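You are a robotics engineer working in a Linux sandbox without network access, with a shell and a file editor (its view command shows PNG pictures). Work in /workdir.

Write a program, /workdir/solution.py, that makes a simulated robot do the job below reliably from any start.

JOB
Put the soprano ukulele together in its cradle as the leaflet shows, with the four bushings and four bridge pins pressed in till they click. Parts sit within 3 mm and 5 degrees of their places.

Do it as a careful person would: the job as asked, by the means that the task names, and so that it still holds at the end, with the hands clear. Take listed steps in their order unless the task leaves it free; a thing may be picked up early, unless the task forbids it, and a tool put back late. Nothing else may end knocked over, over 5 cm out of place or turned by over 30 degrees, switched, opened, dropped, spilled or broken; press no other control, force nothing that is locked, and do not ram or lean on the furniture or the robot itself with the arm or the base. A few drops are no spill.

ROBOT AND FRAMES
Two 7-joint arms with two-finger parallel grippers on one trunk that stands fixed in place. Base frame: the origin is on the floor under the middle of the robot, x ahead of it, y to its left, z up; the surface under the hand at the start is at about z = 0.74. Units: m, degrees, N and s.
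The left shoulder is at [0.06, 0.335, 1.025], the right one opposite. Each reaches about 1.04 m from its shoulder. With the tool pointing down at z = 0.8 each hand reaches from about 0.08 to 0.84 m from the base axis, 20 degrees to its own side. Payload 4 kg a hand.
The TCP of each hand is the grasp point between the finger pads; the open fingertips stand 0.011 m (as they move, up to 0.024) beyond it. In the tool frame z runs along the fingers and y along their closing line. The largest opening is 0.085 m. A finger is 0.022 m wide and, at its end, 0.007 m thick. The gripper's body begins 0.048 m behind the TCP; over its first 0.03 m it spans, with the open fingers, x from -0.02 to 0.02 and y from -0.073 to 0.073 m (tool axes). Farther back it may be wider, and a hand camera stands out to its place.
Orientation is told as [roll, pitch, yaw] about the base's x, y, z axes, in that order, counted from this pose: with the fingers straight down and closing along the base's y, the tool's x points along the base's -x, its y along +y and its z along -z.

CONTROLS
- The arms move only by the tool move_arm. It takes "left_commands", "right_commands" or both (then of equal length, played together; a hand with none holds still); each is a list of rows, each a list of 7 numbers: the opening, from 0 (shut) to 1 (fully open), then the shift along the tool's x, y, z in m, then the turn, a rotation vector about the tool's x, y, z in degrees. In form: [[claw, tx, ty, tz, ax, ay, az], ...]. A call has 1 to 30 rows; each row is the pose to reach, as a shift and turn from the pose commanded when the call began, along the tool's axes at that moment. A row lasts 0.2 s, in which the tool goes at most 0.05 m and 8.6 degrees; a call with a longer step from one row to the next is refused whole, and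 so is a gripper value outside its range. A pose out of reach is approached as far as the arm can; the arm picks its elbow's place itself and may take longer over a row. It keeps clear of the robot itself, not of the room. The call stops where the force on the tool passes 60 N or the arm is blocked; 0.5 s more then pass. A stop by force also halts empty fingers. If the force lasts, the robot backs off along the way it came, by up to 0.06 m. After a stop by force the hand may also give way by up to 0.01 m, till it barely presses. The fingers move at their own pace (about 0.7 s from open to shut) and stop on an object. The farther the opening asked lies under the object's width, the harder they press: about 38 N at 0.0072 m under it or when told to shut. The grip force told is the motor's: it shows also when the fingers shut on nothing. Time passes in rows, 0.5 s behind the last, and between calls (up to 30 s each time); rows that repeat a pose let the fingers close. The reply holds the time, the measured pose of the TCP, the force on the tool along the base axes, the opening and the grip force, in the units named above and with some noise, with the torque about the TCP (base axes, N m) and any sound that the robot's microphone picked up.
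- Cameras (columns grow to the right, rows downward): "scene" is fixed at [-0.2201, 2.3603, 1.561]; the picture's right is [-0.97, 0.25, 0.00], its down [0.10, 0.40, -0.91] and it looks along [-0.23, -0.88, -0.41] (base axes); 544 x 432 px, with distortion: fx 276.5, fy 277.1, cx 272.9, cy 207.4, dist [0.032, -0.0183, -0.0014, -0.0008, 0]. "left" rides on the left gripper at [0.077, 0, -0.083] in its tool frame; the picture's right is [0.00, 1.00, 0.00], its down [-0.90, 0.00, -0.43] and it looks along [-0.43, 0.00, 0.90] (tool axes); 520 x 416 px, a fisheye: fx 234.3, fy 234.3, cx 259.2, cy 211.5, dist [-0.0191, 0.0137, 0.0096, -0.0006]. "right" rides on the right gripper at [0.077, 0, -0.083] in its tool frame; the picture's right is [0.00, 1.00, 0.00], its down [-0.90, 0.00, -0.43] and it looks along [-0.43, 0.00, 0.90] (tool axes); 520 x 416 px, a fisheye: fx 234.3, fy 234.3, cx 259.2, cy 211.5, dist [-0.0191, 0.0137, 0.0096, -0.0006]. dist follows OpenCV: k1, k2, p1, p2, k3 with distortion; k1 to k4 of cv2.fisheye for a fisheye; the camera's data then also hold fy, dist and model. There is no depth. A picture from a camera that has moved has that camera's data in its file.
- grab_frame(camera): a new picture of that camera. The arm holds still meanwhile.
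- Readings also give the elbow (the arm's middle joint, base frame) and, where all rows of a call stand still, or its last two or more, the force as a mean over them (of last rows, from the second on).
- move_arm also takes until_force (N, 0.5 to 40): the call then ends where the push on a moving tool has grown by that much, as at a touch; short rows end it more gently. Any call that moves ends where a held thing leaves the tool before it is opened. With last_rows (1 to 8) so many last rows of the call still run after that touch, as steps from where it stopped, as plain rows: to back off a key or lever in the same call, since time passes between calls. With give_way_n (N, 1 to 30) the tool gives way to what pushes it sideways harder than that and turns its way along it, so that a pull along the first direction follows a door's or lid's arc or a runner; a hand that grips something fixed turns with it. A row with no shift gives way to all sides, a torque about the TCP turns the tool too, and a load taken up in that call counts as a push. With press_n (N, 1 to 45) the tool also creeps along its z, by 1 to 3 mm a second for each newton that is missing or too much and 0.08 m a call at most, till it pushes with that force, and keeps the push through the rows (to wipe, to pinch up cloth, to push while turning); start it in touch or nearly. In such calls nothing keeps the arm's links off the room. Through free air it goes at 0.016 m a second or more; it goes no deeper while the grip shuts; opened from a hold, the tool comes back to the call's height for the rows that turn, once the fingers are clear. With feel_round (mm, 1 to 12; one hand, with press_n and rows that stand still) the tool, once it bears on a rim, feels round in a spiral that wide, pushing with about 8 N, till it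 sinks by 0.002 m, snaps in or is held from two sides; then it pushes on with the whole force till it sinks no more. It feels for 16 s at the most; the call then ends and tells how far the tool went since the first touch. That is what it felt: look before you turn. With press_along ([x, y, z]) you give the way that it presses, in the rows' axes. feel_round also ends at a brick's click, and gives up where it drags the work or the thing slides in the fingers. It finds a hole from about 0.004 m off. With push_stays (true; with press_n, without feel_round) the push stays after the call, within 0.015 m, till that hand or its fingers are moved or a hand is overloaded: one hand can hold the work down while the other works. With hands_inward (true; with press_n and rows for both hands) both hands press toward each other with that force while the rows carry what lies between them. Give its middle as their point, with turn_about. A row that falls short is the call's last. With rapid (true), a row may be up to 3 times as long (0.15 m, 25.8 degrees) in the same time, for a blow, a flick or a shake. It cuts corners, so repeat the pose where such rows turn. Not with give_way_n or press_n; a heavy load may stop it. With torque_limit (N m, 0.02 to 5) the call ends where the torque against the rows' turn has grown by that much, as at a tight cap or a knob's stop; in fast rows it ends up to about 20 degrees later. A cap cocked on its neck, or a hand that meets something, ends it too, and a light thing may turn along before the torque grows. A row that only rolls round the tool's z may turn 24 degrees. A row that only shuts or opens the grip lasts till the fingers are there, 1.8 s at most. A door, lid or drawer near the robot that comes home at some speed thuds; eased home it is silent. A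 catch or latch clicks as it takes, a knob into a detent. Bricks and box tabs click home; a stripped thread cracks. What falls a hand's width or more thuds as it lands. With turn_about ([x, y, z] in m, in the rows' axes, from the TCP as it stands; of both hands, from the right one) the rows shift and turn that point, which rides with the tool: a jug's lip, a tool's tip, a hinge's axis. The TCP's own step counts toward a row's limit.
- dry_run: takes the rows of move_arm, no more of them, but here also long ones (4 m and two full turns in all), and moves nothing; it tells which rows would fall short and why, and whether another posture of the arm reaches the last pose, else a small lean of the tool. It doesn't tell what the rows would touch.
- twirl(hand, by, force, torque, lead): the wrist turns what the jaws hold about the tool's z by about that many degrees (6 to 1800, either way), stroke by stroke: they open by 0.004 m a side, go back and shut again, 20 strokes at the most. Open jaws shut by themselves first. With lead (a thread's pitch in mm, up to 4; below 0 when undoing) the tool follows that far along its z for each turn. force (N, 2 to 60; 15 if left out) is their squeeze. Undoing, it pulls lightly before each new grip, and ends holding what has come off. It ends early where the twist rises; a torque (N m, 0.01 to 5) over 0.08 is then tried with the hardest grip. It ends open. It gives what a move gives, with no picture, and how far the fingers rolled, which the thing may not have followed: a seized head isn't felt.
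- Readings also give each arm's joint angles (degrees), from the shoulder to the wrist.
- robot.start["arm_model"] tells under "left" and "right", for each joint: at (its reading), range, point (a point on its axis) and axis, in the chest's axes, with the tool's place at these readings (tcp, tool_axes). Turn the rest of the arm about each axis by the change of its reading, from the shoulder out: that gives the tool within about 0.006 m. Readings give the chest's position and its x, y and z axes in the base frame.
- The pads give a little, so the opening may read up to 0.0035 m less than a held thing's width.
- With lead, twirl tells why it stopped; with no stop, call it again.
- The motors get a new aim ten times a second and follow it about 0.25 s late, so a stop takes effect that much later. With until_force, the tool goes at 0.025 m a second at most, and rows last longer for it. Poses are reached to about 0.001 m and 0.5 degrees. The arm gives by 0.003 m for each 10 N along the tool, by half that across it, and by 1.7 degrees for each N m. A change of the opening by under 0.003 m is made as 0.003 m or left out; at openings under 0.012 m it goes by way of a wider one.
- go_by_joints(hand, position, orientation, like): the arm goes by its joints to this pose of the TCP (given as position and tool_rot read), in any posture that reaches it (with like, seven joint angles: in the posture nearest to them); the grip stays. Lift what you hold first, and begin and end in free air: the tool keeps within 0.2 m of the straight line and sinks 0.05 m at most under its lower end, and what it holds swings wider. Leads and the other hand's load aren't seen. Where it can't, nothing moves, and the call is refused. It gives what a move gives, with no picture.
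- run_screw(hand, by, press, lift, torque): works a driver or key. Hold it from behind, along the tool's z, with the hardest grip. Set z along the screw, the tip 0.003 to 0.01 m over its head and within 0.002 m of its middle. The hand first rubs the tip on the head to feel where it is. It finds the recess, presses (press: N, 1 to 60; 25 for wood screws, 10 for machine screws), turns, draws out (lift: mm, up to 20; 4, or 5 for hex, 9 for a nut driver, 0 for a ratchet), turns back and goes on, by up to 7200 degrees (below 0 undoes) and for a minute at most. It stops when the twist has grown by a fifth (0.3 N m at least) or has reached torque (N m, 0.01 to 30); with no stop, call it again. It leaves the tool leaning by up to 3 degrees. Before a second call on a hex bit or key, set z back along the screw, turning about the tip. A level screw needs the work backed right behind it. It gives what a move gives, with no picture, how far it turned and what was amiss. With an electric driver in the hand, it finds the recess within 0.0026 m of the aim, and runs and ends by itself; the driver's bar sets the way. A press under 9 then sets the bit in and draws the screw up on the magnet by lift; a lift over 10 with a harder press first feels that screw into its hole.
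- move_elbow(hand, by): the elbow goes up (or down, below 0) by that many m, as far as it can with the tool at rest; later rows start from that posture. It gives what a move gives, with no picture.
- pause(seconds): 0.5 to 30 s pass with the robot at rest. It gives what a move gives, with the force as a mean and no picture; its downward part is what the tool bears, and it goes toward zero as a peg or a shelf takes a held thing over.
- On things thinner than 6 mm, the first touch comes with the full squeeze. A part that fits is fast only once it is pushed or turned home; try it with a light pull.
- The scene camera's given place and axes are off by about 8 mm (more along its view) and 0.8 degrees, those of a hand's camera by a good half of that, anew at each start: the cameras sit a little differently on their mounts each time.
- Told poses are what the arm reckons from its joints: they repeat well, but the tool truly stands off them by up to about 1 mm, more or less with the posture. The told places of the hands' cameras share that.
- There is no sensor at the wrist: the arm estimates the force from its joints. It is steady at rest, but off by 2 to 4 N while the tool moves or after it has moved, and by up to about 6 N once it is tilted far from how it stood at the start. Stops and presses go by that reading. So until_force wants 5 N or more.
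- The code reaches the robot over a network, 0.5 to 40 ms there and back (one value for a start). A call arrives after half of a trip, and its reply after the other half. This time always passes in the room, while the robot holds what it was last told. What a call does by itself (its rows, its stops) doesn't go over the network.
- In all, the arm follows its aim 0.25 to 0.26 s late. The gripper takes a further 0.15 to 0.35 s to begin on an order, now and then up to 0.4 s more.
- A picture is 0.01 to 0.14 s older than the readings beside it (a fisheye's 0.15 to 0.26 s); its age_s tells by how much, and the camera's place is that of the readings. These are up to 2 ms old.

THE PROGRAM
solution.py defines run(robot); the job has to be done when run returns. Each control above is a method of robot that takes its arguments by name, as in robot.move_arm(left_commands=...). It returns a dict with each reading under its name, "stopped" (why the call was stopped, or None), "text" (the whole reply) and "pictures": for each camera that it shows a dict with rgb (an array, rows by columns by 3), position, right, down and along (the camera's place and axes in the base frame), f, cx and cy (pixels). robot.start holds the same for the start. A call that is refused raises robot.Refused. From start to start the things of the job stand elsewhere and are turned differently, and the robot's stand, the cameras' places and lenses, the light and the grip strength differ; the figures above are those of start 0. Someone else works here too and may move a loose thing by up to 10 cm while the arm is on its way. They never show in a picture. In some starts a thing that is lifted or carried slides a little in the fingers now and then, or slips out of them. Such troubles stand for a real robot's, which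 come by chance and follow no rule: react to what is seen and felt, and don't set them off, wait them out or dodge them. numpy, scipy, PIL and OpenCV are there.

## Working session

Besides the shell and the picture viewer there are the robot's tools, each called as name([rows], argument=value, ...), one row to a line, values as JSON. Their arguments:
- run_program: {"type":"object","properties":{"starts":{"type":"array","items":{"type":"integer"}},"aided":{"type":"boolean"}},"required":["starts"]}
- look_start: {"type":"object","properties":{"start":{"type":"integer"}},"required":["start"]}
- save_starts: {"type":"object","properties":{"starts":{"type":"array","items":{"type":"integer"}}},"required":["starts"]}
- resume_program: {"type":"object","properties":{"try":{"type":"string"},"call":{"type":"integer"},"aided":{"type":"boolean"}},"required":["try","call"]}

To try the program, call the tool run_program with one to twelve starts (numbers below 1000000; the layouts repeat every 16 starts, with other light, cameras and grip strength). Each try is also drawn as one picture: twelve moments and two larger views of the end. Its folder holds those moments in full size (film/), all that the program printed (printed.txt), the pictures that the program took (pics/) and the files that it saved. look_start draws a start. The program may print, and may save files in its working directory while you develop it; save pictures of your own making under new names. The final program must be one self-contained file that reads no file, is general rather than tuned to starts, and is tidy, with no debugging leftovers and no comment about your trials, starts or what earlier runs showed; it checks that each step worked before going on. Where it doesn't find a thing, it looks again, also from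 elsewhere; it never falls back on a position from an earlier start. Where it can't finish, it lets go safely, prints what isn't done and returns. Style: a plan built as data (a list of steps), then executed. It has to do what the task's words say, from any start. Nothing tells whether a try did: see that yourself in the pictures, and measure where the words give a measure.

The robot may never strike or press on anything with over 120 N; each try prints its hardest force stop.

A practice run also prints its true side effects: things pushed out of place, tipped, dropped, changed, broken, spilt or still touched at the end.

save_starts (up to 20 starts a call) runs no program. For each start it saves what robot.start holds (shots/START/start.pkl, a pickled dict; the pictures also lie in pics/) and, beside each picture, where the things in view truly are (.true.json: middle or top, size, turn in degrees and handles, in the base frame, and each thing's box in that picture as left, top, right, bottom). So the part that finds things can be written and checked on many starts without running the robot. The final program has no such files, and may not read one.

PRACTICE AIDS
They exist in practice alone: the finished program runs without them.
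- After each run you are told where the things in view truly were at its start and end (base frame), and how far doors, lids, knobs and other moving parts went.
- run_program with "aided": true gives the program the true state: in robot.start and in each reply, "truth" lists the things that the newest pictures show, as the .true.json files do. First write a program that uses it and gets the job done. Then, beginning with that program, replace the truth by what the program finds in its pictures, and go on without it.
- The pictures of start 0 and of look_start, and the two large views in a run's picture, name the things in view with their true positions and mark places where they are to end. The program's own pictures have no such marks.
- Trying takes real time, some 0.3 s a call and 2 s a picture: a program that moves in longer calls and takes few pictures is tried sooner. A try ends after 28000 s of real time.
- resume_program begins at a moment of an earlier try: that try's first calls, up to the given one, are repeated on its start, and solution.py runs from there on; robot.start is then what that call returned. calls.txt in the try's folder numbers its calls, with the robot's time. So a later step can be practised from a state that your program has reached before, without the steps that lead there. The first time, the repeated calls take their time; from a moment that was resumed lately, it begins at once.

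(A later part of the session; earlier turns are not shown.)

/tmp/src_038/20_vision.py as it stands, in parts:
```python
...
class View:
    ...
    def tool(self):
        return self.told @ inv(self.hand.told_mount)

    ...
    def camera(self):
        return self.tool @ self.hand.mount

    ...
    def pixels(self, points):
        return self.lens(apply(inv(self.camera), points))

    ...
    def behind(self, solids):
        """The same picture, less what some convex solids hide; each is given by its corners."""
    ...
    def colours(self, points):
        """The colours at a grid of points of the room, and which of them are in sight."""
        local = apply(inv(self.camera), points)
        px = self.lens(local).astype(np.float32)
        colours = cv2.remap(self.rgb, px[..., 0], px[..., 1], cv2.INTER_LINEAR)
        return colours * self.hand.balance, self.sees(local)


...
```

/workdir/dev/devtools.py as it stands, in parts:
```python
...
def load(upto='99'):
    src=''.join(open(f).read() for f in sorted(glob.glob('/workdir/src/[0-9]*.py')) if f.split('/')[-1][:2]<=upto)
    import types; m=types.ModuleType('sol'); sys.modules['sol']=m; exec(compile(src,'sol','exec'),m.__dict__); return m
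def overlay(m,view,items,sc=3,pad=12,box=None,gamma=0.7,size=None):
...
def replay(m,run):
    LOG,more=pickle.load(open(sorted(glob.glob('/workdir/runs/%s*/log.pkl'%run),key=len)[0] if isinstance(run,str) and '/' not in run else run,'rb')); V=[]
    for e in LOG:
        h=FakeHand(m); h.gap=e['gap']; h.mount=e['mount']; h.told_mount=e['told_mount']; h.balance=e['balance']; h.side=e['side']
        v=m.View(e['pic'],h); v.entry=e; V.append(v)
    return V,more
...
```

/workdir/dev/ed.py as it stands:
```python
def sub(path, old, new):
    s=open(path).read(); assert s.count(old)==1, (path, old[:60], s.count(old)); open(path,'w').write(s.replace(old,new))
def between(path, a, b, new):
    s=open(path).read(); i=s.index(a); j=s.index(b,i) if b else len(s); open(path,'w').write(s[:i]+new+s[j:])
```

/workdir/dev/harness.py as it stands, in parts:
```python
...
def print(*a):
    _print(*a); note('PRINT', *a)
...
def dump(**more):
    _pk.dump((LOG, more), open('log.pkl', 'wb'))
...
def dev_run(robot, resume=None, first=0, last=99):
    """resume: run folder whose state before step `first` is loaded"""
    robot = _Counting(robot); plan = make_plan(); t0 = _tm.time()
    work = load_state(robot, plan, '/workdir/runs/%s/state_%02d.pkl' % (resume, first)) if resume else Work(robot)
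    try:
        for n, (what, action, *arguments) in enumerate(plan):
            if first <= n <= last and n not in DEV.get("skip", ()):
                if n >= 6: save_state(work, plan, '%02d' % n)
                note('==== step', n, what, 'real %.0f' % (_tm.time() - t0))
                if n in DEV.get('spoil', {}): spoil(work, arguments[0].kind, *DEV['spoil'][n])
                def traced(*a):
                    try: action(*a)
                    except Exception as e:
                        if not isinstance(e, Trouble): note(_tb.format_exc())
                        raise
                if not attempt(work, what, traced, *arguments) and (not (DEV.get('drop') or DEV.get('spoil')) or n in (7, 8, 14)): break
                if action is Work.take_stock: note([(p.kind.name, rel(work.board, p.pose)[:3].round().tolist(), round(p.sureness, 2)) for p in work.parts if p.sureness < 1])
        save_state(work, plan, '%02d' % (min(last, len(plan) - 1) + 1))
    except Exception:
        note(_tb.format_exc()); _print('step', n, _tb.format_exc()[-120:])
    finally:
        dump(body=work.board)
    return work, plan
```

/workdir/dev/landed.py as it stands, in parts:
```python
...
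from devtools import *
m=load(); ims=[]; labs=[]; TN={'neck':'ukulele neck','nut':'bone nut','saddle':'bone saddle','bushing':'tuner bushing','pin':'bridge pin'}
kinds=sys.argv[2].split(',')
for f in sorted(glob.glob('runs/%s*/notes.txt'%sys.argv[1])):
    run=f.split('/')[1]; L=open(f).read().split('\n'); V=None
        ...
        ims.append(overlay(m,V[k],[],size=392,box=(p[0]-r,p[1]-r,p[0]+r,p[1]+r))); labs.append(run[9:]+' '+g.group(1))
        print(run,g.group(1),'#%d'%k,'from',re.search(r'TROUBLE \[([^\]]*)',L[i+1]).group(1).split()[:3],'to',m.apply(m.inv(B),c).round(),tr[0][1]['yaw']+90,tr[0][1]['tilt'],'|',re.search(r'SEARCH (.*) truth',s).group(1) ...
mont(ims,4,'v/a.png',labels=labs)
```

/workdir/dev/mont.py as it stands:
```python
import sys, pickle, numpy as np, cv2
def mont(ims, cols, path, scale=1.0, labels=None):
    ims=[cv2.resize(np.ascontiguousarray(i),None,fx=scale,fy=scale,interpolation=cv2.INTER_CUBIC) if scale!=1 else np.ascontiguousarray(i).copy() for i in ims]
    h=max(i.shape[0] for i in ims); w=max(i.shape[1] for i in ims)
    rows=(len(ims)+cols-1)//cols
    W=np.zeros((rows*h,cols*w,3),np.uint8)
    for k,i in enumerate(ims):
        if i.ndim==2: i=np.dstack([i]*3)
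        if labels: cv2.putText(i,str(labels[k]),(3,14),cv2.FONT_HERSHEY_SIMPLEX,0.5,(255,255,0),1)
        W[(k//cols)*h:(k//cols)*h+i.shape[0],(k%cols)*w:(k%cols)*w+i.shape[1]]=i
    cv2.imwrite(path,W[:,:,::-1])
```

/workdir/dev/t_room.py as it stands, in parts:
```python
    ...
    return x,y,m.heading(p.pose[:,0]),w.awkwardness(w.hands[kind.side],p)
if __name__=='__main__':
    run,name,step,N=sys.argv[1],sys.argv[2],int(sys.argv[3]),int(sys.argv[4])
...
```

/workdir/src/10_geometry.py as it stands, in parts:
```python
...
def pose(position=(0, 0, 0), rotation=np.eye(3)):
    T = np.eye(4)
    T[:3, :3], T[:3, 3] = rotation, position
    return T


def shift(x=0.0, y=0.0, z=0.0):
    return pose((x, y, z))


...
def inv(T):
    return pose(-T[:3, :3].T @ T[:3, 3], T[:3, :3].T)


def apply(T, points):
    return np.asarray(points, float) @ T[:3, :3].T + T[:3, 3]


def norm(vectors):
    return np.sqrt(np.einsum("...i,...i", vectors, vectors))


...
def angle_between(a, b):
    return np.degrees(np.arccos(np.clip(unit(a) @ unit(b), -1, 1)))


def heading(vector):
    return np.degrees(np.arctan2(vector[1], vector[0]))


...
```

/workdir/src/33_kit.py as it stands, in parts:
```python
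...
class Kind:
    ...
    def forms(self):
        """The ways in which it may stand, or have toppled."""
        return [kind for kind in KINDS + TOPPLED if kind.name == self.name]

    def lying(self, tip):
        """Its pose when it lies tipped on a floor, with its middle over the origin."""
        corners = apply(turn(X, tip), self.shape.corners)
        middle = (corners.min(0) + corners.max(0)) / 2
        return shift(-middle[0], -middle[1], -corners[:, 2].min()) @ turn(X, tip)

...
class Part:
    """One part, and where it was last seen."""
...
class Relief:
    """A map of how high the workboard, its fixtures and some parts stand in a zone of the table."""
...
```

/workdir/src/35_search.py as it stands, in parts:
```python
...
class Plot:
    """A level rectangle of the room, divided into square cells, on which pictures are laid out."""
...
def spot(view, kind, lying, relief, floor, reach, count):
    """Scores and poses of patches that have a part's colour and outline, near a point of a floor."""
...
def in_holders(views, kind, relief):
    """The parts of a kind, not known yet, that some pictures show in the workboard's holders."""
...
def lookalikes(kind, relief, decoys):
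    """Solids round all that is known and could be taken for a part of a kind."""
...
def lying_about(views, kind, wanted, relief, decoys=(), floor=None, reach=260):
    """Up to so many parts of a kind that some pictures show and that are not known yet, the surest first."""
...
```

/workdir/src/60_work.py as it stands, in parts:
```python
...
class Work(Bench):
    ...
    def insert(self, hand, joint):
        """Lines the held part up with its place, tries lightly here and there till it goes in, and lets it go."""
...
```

```bash
cd /workdir; cp -r src /tmp/src_043; cat dev/ed.py; grep -h "recognise" runs/043_start3/notes.txt | tail -12 | cut -c1-200; for s in 8 12 13; do grep -B3 "did not get" runs/043_start$s/notes.txt | cut -c1-220 | head -8; done; nproc
cat > dev/t_search.py <<'E'
"""replays the searches after drops: t_search.py RUNS kinds [all]"""
import sys,re,glob,time; sys.path.insert(0,'dev')
from devtools import *
from multiprocessing import Pool
m=load(); TN={'neck':'ukulele neck','nut':'bone nut','saddle':'bone saddle','bushing':'tuner bushing','pin':'bridge pin'}
K={k.name:k for k in m.KINDS}|{k.name+str(k.forms.index(k)):k for k in m.TOPPLED}
def cases(runs,kinds,every):
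    out=[]
    for f in sorted(sum((glob.glob('runs/%s*/notes.txt'%r) for r in runs),[])):
        run=f.split('/')[1]; step=0; fresh=False
        for l in open(f):
            g=re.search(r'==== step (\d+)',l)
            if g: step=int(g.group(1))
            g=re.search(r'PRINT The (\w+): (.*)',l)
            if g: kind=g.group(1); fresh=bool(re.search('DROPPED|slipped',g.group(2))); point=None
            g=re.search(r'TROUBLE \[([^\]]*)',l)
            if 'SEARCH' in l and kind in kinds and (fresh or every) and 'truth {}' not in l: out.append((run,step,kind,int(re.search(r'#(\d+)',l).group(1))))
    return out
def one(c):
    run,step,kind,n=c; V,more=replay(m,'runs/%s/log.pkl'%run); st=pickle.load(open('runs/%s/state_%02d.pkl'%(run,step),'rb')); B=st['board']
    views=V[n-1:n+1]; name=TN.get(kind,kind); k=K[kind]
    T={tuple(t['centre']):t for v in views for t in v.entry['truth'] if t['name']==name}
    parts=[m.Part(K[a],P,f) for a,P,f in st['parts']]; C=[np.array(c)*1000 for c in T]
    parts=[p for p in parts if p.kind.name!=kind or p.fitted or (k.count>1 and min(m.norm(p.middle-c) for c in C)<6)]
    C=[(c,t) for c,t in zip(C,T.values()) if all(m.norm(p.middle-c)>6 for p in parts if p.kind.name==kind)]
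    rel=m.Relief(B,parts); floor=(views[0].tool[:3,3]+views[1].tool[:3,3])/2; floor[2]=B[2,3]+m.BOARD
    t0=time.time(); F=m.in_holders(views,k,rel) or m.lying_about(views,k,1,rel,(),floor,220); dt=time.time()-t0
    if not C: return c,'no truth',None
    cc,t=min(C,key=lambda ct:m.norm(ct[0]-(F[0].middle if F else floor)))
    s='%-13s %-9s #%3d truth %s yaw %4.0f tilt %3.0f | '%(run,kind,n,m.apply(m.inv(B),cc).round(),t['yaw']+90,t['tilt'])
    im=None
    if F:
        p=F[0]; d=p.middle-cc; s+='%d off %s yaw %4.0f tilt %3.0f sure %.2f %s'%(k.forms.index(p.kind),d.round(),m.heading(p.pose[:,0]),m.angle_between(p.pose[:3,2],m.Z),p.sureness,'BAD' if m.norm(d)>(9 if k.long else 5) else '')
    else: s+='NONE'
    v=min(views,key=lambda v:np.linalg.norm(v.pixels(cc)-v.centre)); r=150 if k.long else 55; q=np.clip(v.pixels(cc).astype(int),r,(519-r,415-r))
    return c,s+' %.0fs'%dt,overlay(m,v,[(F[0].kind.shape,F[0].pose)] if F else [],size=390,box=(q[0]-r,q[1]-r,q[0]+r,q[1]+r))
if __name__=='__main__':
    cs=cases(sys.argv[1].split(','),sys.argv[2].split(','),len(sys.argv)>3)
    with Pool(4) as P: R=P.map(one,cs,1)
    for c,s,im in R: print(s)
    R=[r for r in R if r[2] is not None]
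    bad=[r for r in R if 'BAD' in r[1] or 'NONE' in r[1]]; print(len(bad),'bad of',len(R)); R=(bad+[r for r in R if r not in bad])[:16]
    mont([r[2] for r in R],4,'v/a.png',labels=['%s %s %d'%(r[0][0],r[0][2],r[0][3]) for r in R])
E
export OMP_NUM_THREADS=1; time python3 dev/t_search.py 043 fretboard,neck
```

```text
< truncated: earlier output is in /tmp/bash_jobs.1000/8a60c8fa6f60/stdout >
ount(old)==1, (path, old[:60], s.count(old)); open(path,'w').write(s.replace(old,new))
def between(path, a, b, new):
    s=open(path).read(); i=s.index(a); j=s.index(b,i) if b else len(s); open(path,'w').write(s[:i]+new+s[j:])
 534  965.1 recognise [(0, np.float64(0.84), np.float64(1.35)), (0, np.float64(0.57), np.float64(0.29)), (2, np.float64(0.71), np.float64(0.71)), (2, np.float64(0.86), np.float64(0.86))]
 622 1119.8 recognise [(0, np.float64(0.39), np.float64(0.47))]
 693 1268.8 recognise [(0, np.float64(0.41), np.float64(0.49))]
 736 1345.9 recognise [(0, np.float64(0.49), np.float64(0.57))]
 780 1434.2 recognise [(0, np.float64(0.56), np.float64(0.64))]
 833 1535.4 recognise [(0, np.float64(0.41), np.float64(0.49))]
 876 1612.5 recognise [(0, np.float64(0.47), np.float64(0.55))]
 919 1698.7 recognise [(0, np.float64(0.49), np.float64(0.57))]
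 982 1827.0 recognise [(0, np.float64(0.4), np.float64(0.48))]
1026 1916.1 recognise [(0, np.float64(0.57), np.float64(0.65))]
1110 2080.9 recognise [(0, np.float64(0.41), np.float64(0.49))]
1154 2171.8 recognise [(0, np.float64(0.56), np.float64(0.64))]
 154  261.2 SEARCH [] truth {(-43, -137, -18): (-1, 19)} #30 real 34
 177  302.9    > left hand out of reach, approached as far as the arm can: row 3 (row 3: joint 7 at its end (1 is at the shoulder); short by 0.006 m and 0.0 degrees)
 178  303.6    > left hand out of reach, approached as far as the arm can: row 1 (row 1: joint 7 at its end (1 is at the shoulder); short by 0.012 m and 0.0 degrees)
 178  303.6 PRINT Could not fit the fretboard: the left hand did not get where it was sent.
 180  305.2    > left hand out of reach, approached as far as the arm can: row 1 (row 1: joint 7 at its end (1 is at the shoulder); short by 0.005 m and 0.0 degrees)
 209  347.4    > left hand out of reach, approached as far as the arm can: row 4 (row 4: joint 7 at its end (1 is at the shoulder); short by 0.011 m and 1.0 degrees)
 210  348.1    > left hand out of reach, approached as far as the arm can: row 1 (row 1: joint 7 at its end (1 is at the shoulder); short by 0.018 m and 1.0 degrees)
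 210  348.1 PRINT Could not fit the fretboard: the left hand did not get where it was sent.
 154  272.9 SEARCH [] truth {(94, -6, -52): (-7, 0)} #33 real 45
 177  315.0    > left hand out of reach, approached as far as the arm can: row 3 (row 3: joint 6, 7 at its end (1 is at the shoulder); short by 0.013 m and 0.0 degrees)
 178  315.8    > left hand out of reach, approached as far as the arm can: row 1 (row 1: joint 6, 7 at its end (1 is at the shoulder); short by 0.01 m and 0.0 degrees)
 178  315.8 PRINT Could not fit the fretboard: the left hand did not get where it was sent.
 208  358.1    > left hand out of reach, approached as far as the arm can: row 3 (row 3: joint 7 at its end (1 is at the shoulder); short by 0.036 m and 0.0 degrees)
 209  358.9    > left hand out of reach, approached as far as the arm can: row 1 (row 1: joint 7 at its end (1 is at the shoulder); short by 0.011 m and 1.0 degrees)
 209  358.9 PRINT Could not fit the fretboard: the left hand did not get where it was sent.
 281  629.9 STOCK [] truth {(139, -233, -23): (-1, 28)} #78
 306  696.4    > right hand out of reach, approached as far as the arm can: row 4 (row 4: joint 7 at its end (1 is at the shoulder); short by 0.006 m and 0.0 degrees)
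 307  697.1    > right hand out of reach, approached as far as the arm can: row 1 (row 1: joint 7 at its end (1 is at the shoulder); short by 0.005 m and 1.0 degrees)
 307  697.1 PRINT Could not fit the neck: the right hand did not get where it was sent.
--
 693 1624.1 STOCK [] truth {(139, -233, -23): (-1, 28)} #198
 718 1690.0    > right hand out of reach, approached as far as the arm can: row 4 (row 4: joint 7 at its end (1 is at the shoulder); short by 0.007 m and 0.0 degrees)
 719 1690.7    > right hand out of reach, approached as far as the arm can: row 1 (row 1: joint 7 at its end (1 is at the shoulder); short by 0.006 m and 0.0 degrees)
2
Still running in the background as job /tmp/bash_jobs.1000/8a60c8fa6f60 (pid 11067).
```

```bash
cd /workdir; kill -- -$(cat /tmp/bash_jobs.1000/8a60c8fa6f60/pid); sleep 1; pkill -f t_search; free -g | head -2; ls -la runs/043_start3/log.pkl; sed -i 's/^m=load(); TN/cv2.setNumThreads(0); m=load(); TN/; s/with Pool(4) as P: R=P.map(one,cs,1)/print(len(cs),"cases",flush=True)\n    with Pool(2) as P: R=P.map(one,cs,1)/' dev/t_search.py
cat > /tmp/t1.py <<'E'
import sys,time; sys.path.insert(0,'dev')
from t_search import *
cs=cases(['043'],['fretboard','neck'],False); print(len(cs))
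t=time.time(); print(one(cs[0])[1], time.time()-t)
E
OMP_NUM_THREADS=1 timeout 300 python3 /tmp/t1.py
```

```text
               total        used        free      shared  buff/cache   available
Mem:               3           0           3           0           0           3
-rw-r--r-- 1 agent agent 177981972 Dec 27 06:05 runs/043_start3/log.pkl
20
043_start0    fretboard # 25 truth [110.  19. -39.] yaw    2 tilt   8 | NONE 11s 11.196886777877808
```

```bash
cd /workdir; df -h /workdir | tail -1; du -sh runs; mkdir -p cache; python3 - <<'E'
import sys; sys.path.insert(0,'dev')
from ed import *
sub('dev/t_search.py',"""    run,step,kind,n=c; V,more=replay(m,'runs/%s/log.pkl'%run); st=pickle.load(open('runs/%s/state_%02d.pkl'%(run,step),'rb')); B=st['board']
    views=V[n-1:n+1]; name""","""    run,step,kind,n=c; views,st=cached(c); B=st['board']
    name""")
sub('dev/t_search.py',"def one(c):","""def cached(c):
    import os
    run,step,kind,n=c; f='cache/%s_%d.pkl'%(run,n)
    if not os.path.exists(f):
        L,more=pickle.load(open('runs/%s/log.pkl'%run,'rb')); pickle.dump((L[n-1:n+1],more),open(f,'wb'))
    return replay(m,f)[0],pickle.load(open('runs/%s/state_%02d.pkl'%(run,step),'rb'))
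def one(c):""")
sub('dev/t_search.py',"R=P.map(one,cs,1)","R=P.map_async(one,cs,1).get(540)")
E
export OMP_NUM_THREADS=1; time python3 dev/t_search.py 043 fretboard,neck
```

```text
/dev/vda        252G  9.1G   73G  12% /
7.7G	runs
20 cases
043_start0    fretboard # 25 truth [110.  19. -39.] yaw    2 tilt   8 | NONE 10s
043_start1    neck      # 19 truth [ 145. -236.  -28.] yaw   -1 tilt   0 | 0 off [ 0. -0. -0.] yaw   -1 tilt   0 sure 1.00  0s
043_start1    fretboard # 30 truth [ 99.   0. -52.] yaw  -11 tilt   0 | 0 off [ 1. -0.  0.] yaw  -12 tilt   0 sure 0.40  1s
043_start12   neck      # 19 truth [  58. -205.  -28.] yaw    0 tilt   9 | 0 off [-1.  1. -0.] yaw    0 tilt   8 sure 0.31  8s
043_start12   fretboard # 29 truth [ 94.  -6. -52.] yaw   -7 tilt   0 | 0 off [ 1.  0. -0.] yaw   -7 tilt   0 sure 0.43  2s
043_start13   neck      # 19 truth [ 139. -233.  -23.] yaw   -1 tilt  28 | NONE 27s
043_start2    neck      # 19 truth [  70. -189.  -37.] yaw   88 tilt   4 | 0 off [-1.  0.  0.] yaw   88 tilt   3 sure 0.39  2s
043_start2    fretboard # 29 truth [ 20. -74.   6.] yaw    1 tilt   8 | NONE 12s
043_start3    neck      # 19 truth [ 145. -236.  -28.] yaw    0 tilt   0 | 0 off [ 0. -1. -0.] yaw   -0 tilt   0 sure 1.00  0s
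043_start3    fretboard # 31 truth [ 44. -48.   3.] yaw    0 tilt   0 | NONE 7s
043_start4    neck      # 19 truth [  97. -220.  -31.] yaw    0 tilt  17 | NONE 18s
043_start4    neck      # 53 truth [-102. -193.  -40.] yaw   -3 tilt  14 | NONE 24s
043_start4    neck      # 71 truth [-122. -195.  -48.] yaw   -1 tilt  10 | NONE 20s
043_start4    fretboard # 97 truth [ 50. -41.   2.] yaw    0 tilt   0 | NONE 6s
043_start6    neck      # 19 truth [  84. -213.  -38.] yaw    0 tilt   4 | 0 off [ 0. -0. -0.] yaw   -0 tilt   4 sure 0.51  3s
043_start6    fretboard # 29 truth [ -44. -132.  -19.] yaw    1 tilt  20 | NONE 6s
043_start8    neck      # 20 truth [ 143. -237.  -28.] yaw    0 tilt   0 | 0 off [-0. -0. -1.] yaw    0 tilt   0 sure 1.00  0s
043_start8    fretboard # 30 truth [ -43. -137.  -18.] yaw   -1 tilt  19 | NONE 8s
043_start9    neck      # 19 truth [ 145. -235.  -28.] yaw    0 tilt   0 | 0 off [-0. -1. -1.] yaw   -0 tilt   0 sure 1.00  0s
043_start9    fretboard # 29 truth [ 27. -65.   3.] yaw    0 tilt   0 | NONE 13s
11 bad of 20
real	1m33.771s
user	2m46.599s
sys	0m2.429s
```

```bash
cd /workdir; cat > /tmp/t2.py <<'E'
import sys,time; sys.path.insert(0,'dev')
from t_search import *
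def setup(c):
    run,step,kind,n=c; views,st=cached(c); B=st['board']; name=TN.get(kind,kind); k=K[kind]
    t=next(t for v in views for t in v.entry['truth'] if t['name']==name); cc=np.array(t['centre'])*1000
    parts=[m.Part(K[a],P,f) for a,P,f in st['parts'] if a!=kind]; rel=m.Relief(B,parts); floor=(views[0].tool[:3,3]+views[1].tool[:3,3])/2; floor[2]=B[2,3]
    return views,B,k,t,cc,rel,floor
def two(c):
    views,B,k,t,cc,rel,floor=setup(c); out=['%s %s truth %s tilt %d'%(c[0],c[2],m.apply(m.inv(B),cc).round(),t['tilt'])]
    for v in views:
        mv=v.behind(m.lookalikes(k,rel,()))
        s=''
        for lev in (m.BOARD,-28,0):
            P=m.spot(mv,k,k.lying(0),rel,floor+lev*m.Z,220,2)
            s+=' | '+' '.join('%.2f d%3.0f y%4.0f'%(sc,m.norm(v.pixels(T[:3,3])-v.pixels(cc)),m.heading(T[:,0])) for sc,T in P)
        out.append(s)
    return '\n'.join(out)
if __name__=='__main__':
    cs=cases(['043'],['fretboard','neck'],False)
    with Pool(2) as P: print('\n'.join(P.map_async(two,cs,1).get(500)))
E
time OMP_NUM_THREADS=1 python3 /tmp/t2.py
```

```text
043_start0 fretboard truth [110.  19. -39.] tilt 8
 | 0.41 d 21 y 178 0.39 d 72 y 155 | 0.42 d 10 y 178 0.31 d114 y   0 | 0.35 d  5 y   6 0.25 d 99 y 155
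 | 0.47 d 69 y 178 0.44 d  8 y-177 | 0.60 d 13 y 178 0.38 d100 y   0 | 0.53 d 17 y   0 0.29 d110 y   0
043_start1 neck truth [ 145. -236.  -28.] tilt 0
 | 0.44 d 14 y-176 0.32 d153 y   0 | 0.54 d  1 y  -2 0.30 d169 y  -2 | 0.55 d 50 y   0 0.31 d143 y 179
 | 0.34 d114 y  -2 0.31 d 10 y  -2 | 0.35 d  8 y   5 0.35 d135 y  -2 | 0.35 d 37 y   5 0.26 d134 y -75
043_start1 fretboard truth [ 99.   0. -52.] tilt 0
 | 0.56 d  3 y -10 0.35 d100 y -10 | 0.51 d 13 y -10 0.29 d 83 y 166 | 0.41 d  7 y -10
 | 0.55 d  8 y 166 0.33 d 67 y 160 | 0.49 d 66 y   0 0.48 d 22 y -10 | 0.39 d 37 y -10 0.37 d 62 y   0
043_start12 neck truth [  58. -205.  -28.] tilt 9
 | 0.41 d146 y  -2 0.36 d 12 y 179 | 0.49 d160 y  -2 0.44 d  2 y-176 | 0.52 d102 y  -2 0.34 d115 y 179
 | 0.40 d 18 y 179 0.30 d141 y   0 | 0.46 d 39 y  -2 0.28 d188 y   0 | 0.43 d 71 y 174 0.28 d232 y   0
043_start12 fretboard truth [ 94.  -6. -52.] tilt 0
 | 0.38 d  2 y 172 0.30 d116 y  -5 | 0.42 d 24 y 178 0.36 d122 y  -5 | 0.43 d 17 y  -5 0.28 d136 y  -5
 | 0.57 d  2 y 172 0.51 d 91 y 178 | 0.60 d  7 y  -5 0.39 d 91 y 178 | 0.52 d 36 y  -5 0.31 d 86 y 172
043_start13 neck truth [ 139. -233.  -23.] tilt 28
 | 0.43 d 50 y-176 0.35 d110 y  -2 | 0.56 d  5 y  -2 0.32 d183 y  -7 | 0.54 d 59 y  -2 0.32 d143 y-176
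 | 0.34 d 23 y  -2 0.30 d188 y  77 | 0.37 d 18 y 174 0.33 d153 y -60 | 0.37 d 59 y 174 0.31 d177 y -12
043_start2 neck truth [  70. -189.  -37.] tilt 4
 | 0.46 d 65 y  87 0.27 d 91 y -85 | 0.49 d100 y  87 0.35 d155 y  -7 | 0.42 d252 y   0 0.40 d134 y  87
 | 0.46 d  8 y -89 0.37 d126 y   0 | 0.48 d 36 y  87 0.32 d140 y   0 | 0.44 d 82 y  87 0.30 d165 y  -7
043_start2 fretboard truth [ 20. -74.   6.] tilt 8
 | 0.36 d 50 y   0 0.22 d153 y   0 | 0.32 d 55 y   0 0.24 d173 y  -5 | 0.22 d274 y   0 0.21 d 20 y   6
 | 0.41 d 42 y   0 0.30 d139 y-165 | 0.37 d 94 y   0 0.31 d 44 y   0 | 0.38 d 94 y   6 0.31 d 68 y   6
043_start3 neck truth [ 145. -236.  -28.] tilt 0
 | 0.44 d 13 y-176 0.33 d188 y-104 | 0.54 d  1 y  -2 0.32 d213 y 174 | 0.51 d 56 y  -2 0.29 d145 y-176
 | 0.34 d 42 y   5 0.32 d182 y  72 | 0.40 d 17 y  -2 0.29 d165 y   0 | 0.40 d 52 y  -7 0.27 d220 y  -2
043_start3 fretboard truth [ 44. -48.   3.] tilt 0
 | 0.34 d 44 y   0 0.24 d152 y   0 | 0.37 d 31 y 178 0.27 d175 y   0 | 0.53 d  1 y 178 0.41 d136 y 178
 | 0.37 d 44 y   0 0.26 d 53 y  11 | 0.43 d 30 y 178 0.40 d 89 y  -5 | 0.52 d  1 y 178 0.43 d117 y   0
043_start4 neck truth [  97. -220.  -31.] tilt 17
 | 0.41 d 15 y-176 0.31 d176 y  10 | 0.43 d 32 y  -2 0.34 d196 y   5 | 0.37 d127 y   5 0.33 d103 y-176
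 | 0.41 d 14 y 174 0.31 d125 y  -7 | 0.45 d 26 y  -2 0.30 d 91 y-167 | 0.43 d 65 y  -2 0.28 d 92 y-176
043_start4 neck truth [-102. -193.  -40.] tilt 14
 | 0.45 d 12 y 179 0.31 d141 y  87 | 0.50 d151 y   0 0.48 d 35 y  -2 | 0.45 d 78 y 179 0.42 d152 y   0
 | 0.63 d 13 y  -2 0.34 d167 y -12 | 0.53 d  7 y  -2 0.34 d183 y -12 | 0.46 d102 y  -7 0.34 d104 y 179
043_start4 neck truth [-122. -195.  -48.] tilt 10
 | 0.50 d  9 y 179 0.33 d122 y   5 | 0.52 d 33 y 179 0.47 d137 y   0 | 0.44 d  8 y 179 0.43 d146 y   0
 | 0.56 d 17 y  -2 0.32 d113 y-176 | 0.57 d 41 y  -2 0.30 d116 y-176 | 0.47 d 28 y   0 0.31 d276 y  19
043_start4 fretboard truth [ 50. -41.   2.] tilt 0
 | 0.30 d 55 y  -5 0.28 d 50 y   0 | 0.33 d 49 y   0 0.27 d 69 y-177 | 0.48 d  3 y   0 0.35 d157 y  -5
 | 0.39 d 45 y   0 0.36 d 89 y 178 | 0.45 d 32 y-177 0.35 d 75 y-177 | 0.71 d  2 y   0 0.44 d121 y   0
043_start6 neck truth [  84. -213.  -38.] tilt 4
 | 0.47 d 13 y  -2 0.35 d161 y   5 | 0.46 d 36 y  -2 0.38 d188 y   5 | 0.43 d 80 y 179 0.30 d232 y   5
 | 0.53 d 12 y  -2 0.31 d151 y   5 | 0.50 d 43 y  -2 0.31 d 93 y 169 | 0.38 d 83 y  -7 0.26 d 90 y 169
043_start6 fretboard truth [ -44. -132.  -19.] tilt 20
 | 0.56 d  2 y   6 0.37 d 85 y-171 | 0.58 d 13 y   6 0.37 d108 y   0 | 0.57 d 17 y   6 0.41 d194 y   6
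 | 0.48 d  8 y 172 0.39 d 86 y  -5 | 0.53 d 33 y  -5 0.38 d132 y-171 | 0.47 d  7 y  -5 0.34 d149 y-171
043_start8 neck truth [ 143. -237.  -28.] tilt 0
 | 0.43 d 11 y-176 0.31 d152 y   5 | 0.55 d 31 y  -2 0.38 d211 y  92 | 0.57 d 54 y   0 0.29 d285 y -17
 | 0.33 d 92 y  -7 0.27 d170 y  68 | 0.37 d223 y  92 0.34 d113 y  -7 | 0.31 d 58 y 179 0.29 d147 y  -7
043_start8 fretboard truth [ -43. -137.  -18.] tilt 19
 | 0.50 d 19 y   0 0.40 d 73 y   6 | 0.50 d 14 y   6 0.37 d106 y   0 | 0.57 d 38 y   0 0.40 d196 y   6
 | 0.44 d 68 y  -5 0.34 d140 y   6 | 0.53 d 44 y  -5 0.42 d149 y-171 | 0.50 d 13 y  -5 0.33 d151 y-171
043_start9 neck truth [ 145. -235.  -28.] tilt 0
 | 0.42 d 13 y-176 0.34 d153 y  -2 | 0.57 d 21 y  -2 0.33 d231 y 174 | 0.56 d 58 y   0 0.29 d141 y 179
 | 0.36 d147 y   0 0.32 d 24 y   5 | 0.40 d  6 y  -2 0.30 d170 y   0 | 0.39 d 39 y   5 0.28 d168 y -65
043_start9 fretboard truth [ 27. -65.   3.] tilt 0
 | 0.53 d 71 y  -5 0.37 d 42 y 172 | 0.41 d 41 y  -5 0.35 d 70 y -10 | 0.40 d 26 y  -5 0.34 d140 y   0
 | 0.37 d 48 y   0 0.29 d 57 y 178 | 0.44 d 95 y   0 0.28 d 30 y   0 | 0.35 d 20 y   0 0.33 d 94 y-177
real	0m10.742s
user	0m19.132s
sys	0m0.320s
```

```bash
cd /workdir; cat > /tmp/t3.py <<'E'
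import sys,time; sys.path.insert(0,'dev'); sys.path.insert(0,'/tmp')
from t2 import *
cs=cases(['043'],['fretboard','neck'],False); ims=[]
for c in [cs[i] for i in (0,5,7,9,15,19)]:
    views,B,k,t,cc,rel,floor=setup(c); v=views[1]
    rgb=cv2.GaussianBlur(v.rgb*v.hand.balance,(0,0),1.2)
    tint=np.log(rgb+6)@np.array(m.REDDISH)
    ims+= [np.uint8(255*(v.rgb/255)**0.7), cv2.applyColorMap(np.uint8(np.clip((tint+2.6)/2.6,0,1)*255),cv2.COLORMAP_TURBO)[...,::-1]]
ims=[cv2.resize(np.ascontiguousarray(i),(390,312)) for i in ims]
mont(ims,4,'v/a.png')
E
python3 /tmp/t3.py
```

```text
(no output)
```

View /workdir/v/a.png

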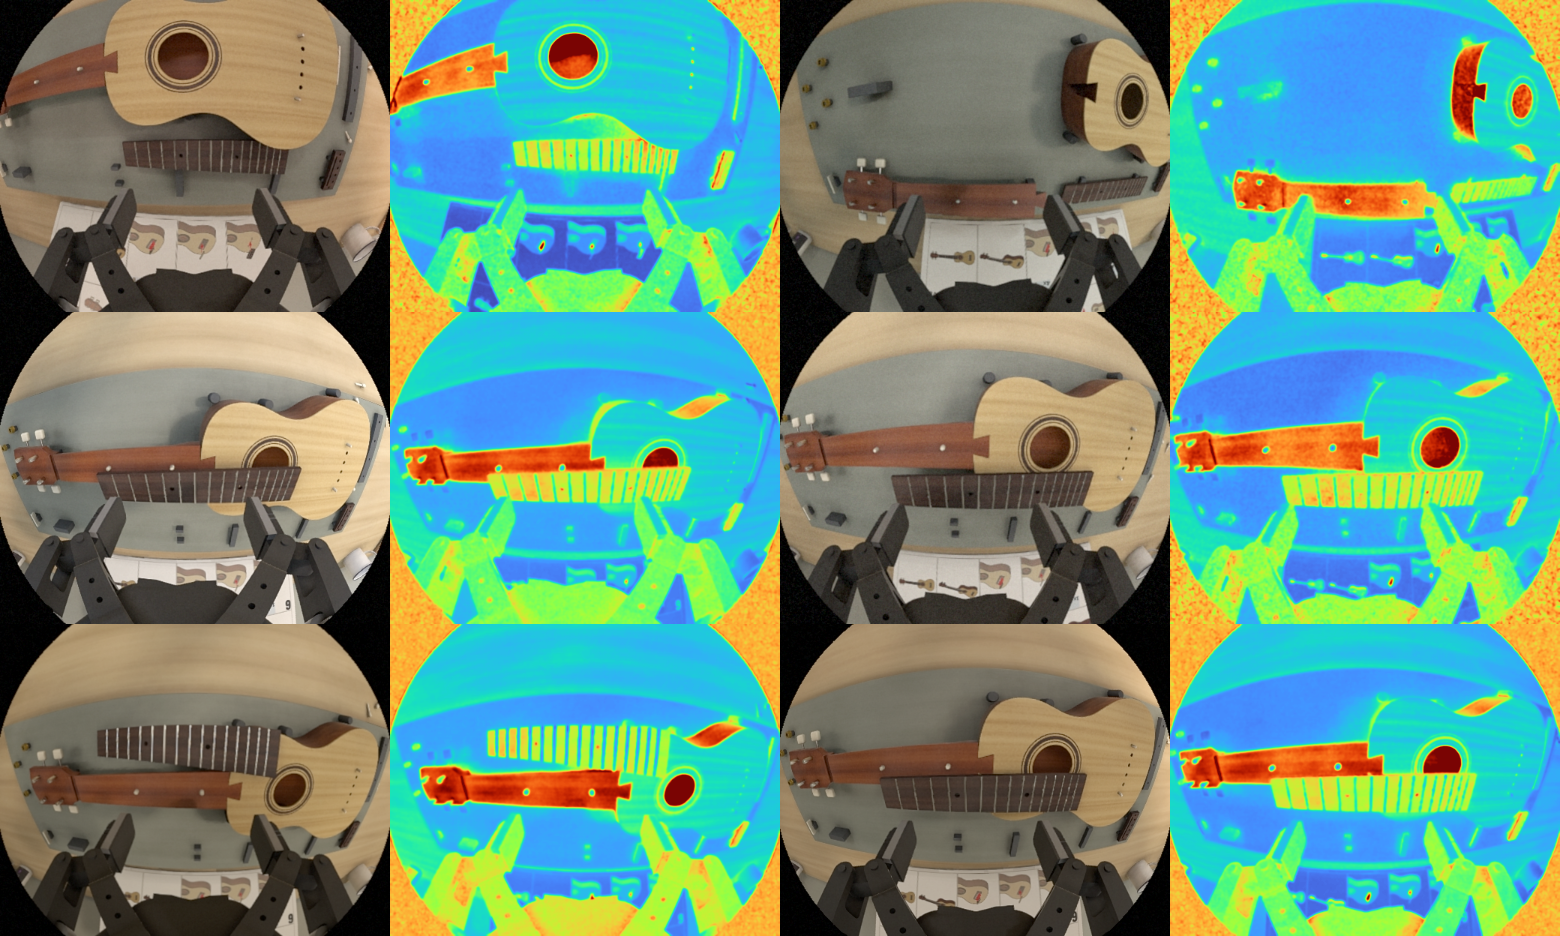

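```bash
cd /workdir; cat > /tmp/t4.py <<'E'
import sys,time; sys.path.insert(0,'dev')
from devtools import *
m=load()
for f in sorted(glob.glob('runs/04[13]*/log.pkl'))[::1]:
    V,more=replay(m,f); st=pickle.load(open(f.replace('log','state_06'),'rb')); B=st['board']; P={a:T for a,T,_ in st['parts']}
    spots={'neck':m.Plot(P['neck'],(-10,10),(-160,-100),3).points,'fret':m.Plot(P['fretboard'],(-10,10),(5,200),3).points,'bridge':m.Plot(P['bridge'],(-30,30),(8,11),1).points,
      'spruce':m.Plot(B,(-40,40),(40,100),4).points,'board':m.Plot(B@m.shift(z=m.BOARD),(-90,-50),(-300,-100),5).points,'table':m.Plot(B@m.shift(z=m.TABLE),(-90,100),(400,480),5).points}
    s=f.split('/')[1].ljust(12)
    for k,pts in spots.items():
        vals=[]
        for v in V[4:8]+V[12:16]:
            c,seen=v.colours(pts)
            if seen.mean()>0.9 and m.norm((pts.mean((0,1))-v.camera[:3,3])[:2])<150: vals.append(np.median(np.log(c[seen]+6)@np.array(m.REDDISH)))
        s+=' %s %5.2f %5.2f'%(k,min(vals),max(vals)) if vals else ' %s   -     -  '%k
    print(s); del V
E
python3 /tmp/t4.py
```

```text
041_start0   neck -0.72 -0.72 fret -1.25 -1.25 bridge -1.33 -1.24 spruce -1.89 -1.84 board -2.03 -2.03 table   -     -  
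041_start11  neck -0.37 -0.37 fret -1.36 -1.36 bridge -1.52 -1.31 spruce -1.93 -1.79 board -2.19 -2.19 table   -     -  
041_start12  neck -0.18 -0.18 fret -1.20 -1.20 bridge -1.30 -1.21 spruce -1.88 -1.75 board -2.04 -2.04 table   -     -  
041_start13  neck -0.36 -0.36 fret -1.38 -1.38 bridge -1.40 -1.32 spruce -1.93 -1.78 board -2.06 -2.06 table   -     -  
041_start14  neck -0.34 -0.34 fret -1.29 -1.29 bridge -1.37 -1.30 spruce -1.88 -1.78 board -2.10 -2.10 table   -     -  
041_start15  neck -0.25 -0.25 fret -1.16 -1.16 bridge -1.35 -1.25 spruce -1.86 -1.76 board -2.07 -2.07 table   -     -  
041_start2   neck -0.33 -0.33 fret -1.27 -1.27 bridge -1.44 -1.32 spruce -1.88 -1.80 board -2.08 -2.08 table   -     -  
041_start4   neck -0.52 -0.52 fret -1.30 -1.30 bridge -1.36 -1.33 spruce -1.88 -1.76 board -2.12 -2.12 table   -     -  
041_start5   neck -0.59 -0.59 fret -1.38 -1.38 bridge -1.41 -1.34 spruce -1.90 -1.81 board -2.09 -2.09 table   -     -  
041_start7   neck -0.67 -0.67 fret -1.31 -1.31 bridge -1.36 -1.32 spruce -1.87 -1.74 board -2.03 -2.03 table   -     -  
041_start8   neck -0.41 -0.41 fret -1.31 -1.31 bridge -1.38 -1.36 spruce -1.90 -1.80 board -2.11 -2.11 table   -     -  
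041_start9   neck -0.41 -0.41 fret -1.32 -1.32 bridge -1.42 -1.30 spruce -1.89 -1.84 board -2.13 -2.13 table   -     -  
043_start0   neck -0.74 -0.74 fret -1.24 -1.24 bridge -1.31 -1.26 spruce -1.88 -1.85 board -2.09 -2.09 table   -     -  
043_start1   neck -0.51 -0.51 fret -1.33 -1.33 bridge -1.35 -1.31 spruce -1.90 -1.76 board -2.12 -2.12 table   -     -  
043_start12  neck -0.25 -0.25 fret -1.12 -1.12 bridge -1.24 -1.22 spruce -1.82 -1.75 board -2.03 -2.03 table   -     -  
043_start13  neck -0.38 -0.38 fret -1.36 -1.36 bridge -1.39 -1.30 spruce -1.91 -1.77 board -2.07 -2.07 table   -     -  
043_start2   neck -0.32 -0.32 fret -1.27 -1.27 bridge -1.43 -1.33 spruce -1.88 -1.80 board -2.09 -2.09 table   -     -  
043_start3   neck -0.53 -0.53 fret -1.27 -1.27 bridge -1.28 -1.28 spruce -1.86 -1.74 board -2.14 -2.14 table   -     -  
043_start4   neck -0.48 -0.48 fret -1.30 -1.30 bridge -1.35 -1.33 spruce -1.88 -1.76 board -2.09 -2.09 table   -     -  
043_start6   neck -0.41 -0.41 fret -1.20 -1.20 bridge -1.33 -1.18 spruce -1.85 -1.70 board -2.15 -2.15 table   -     -  
043_start8   neck -0.39 -0.39 fret -1.32 -1.32 bridge -1.37 -1.37 spruce -1.91 -1.76 board -2.12 -2.12 table   -     -  
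043_start9   neck -0.39 -0.39 fret -1.32 -1.32 bridge -1.43 -1.32 spruce -1.90 -1.83 board -2.13 -2.13 table   -     -  
```

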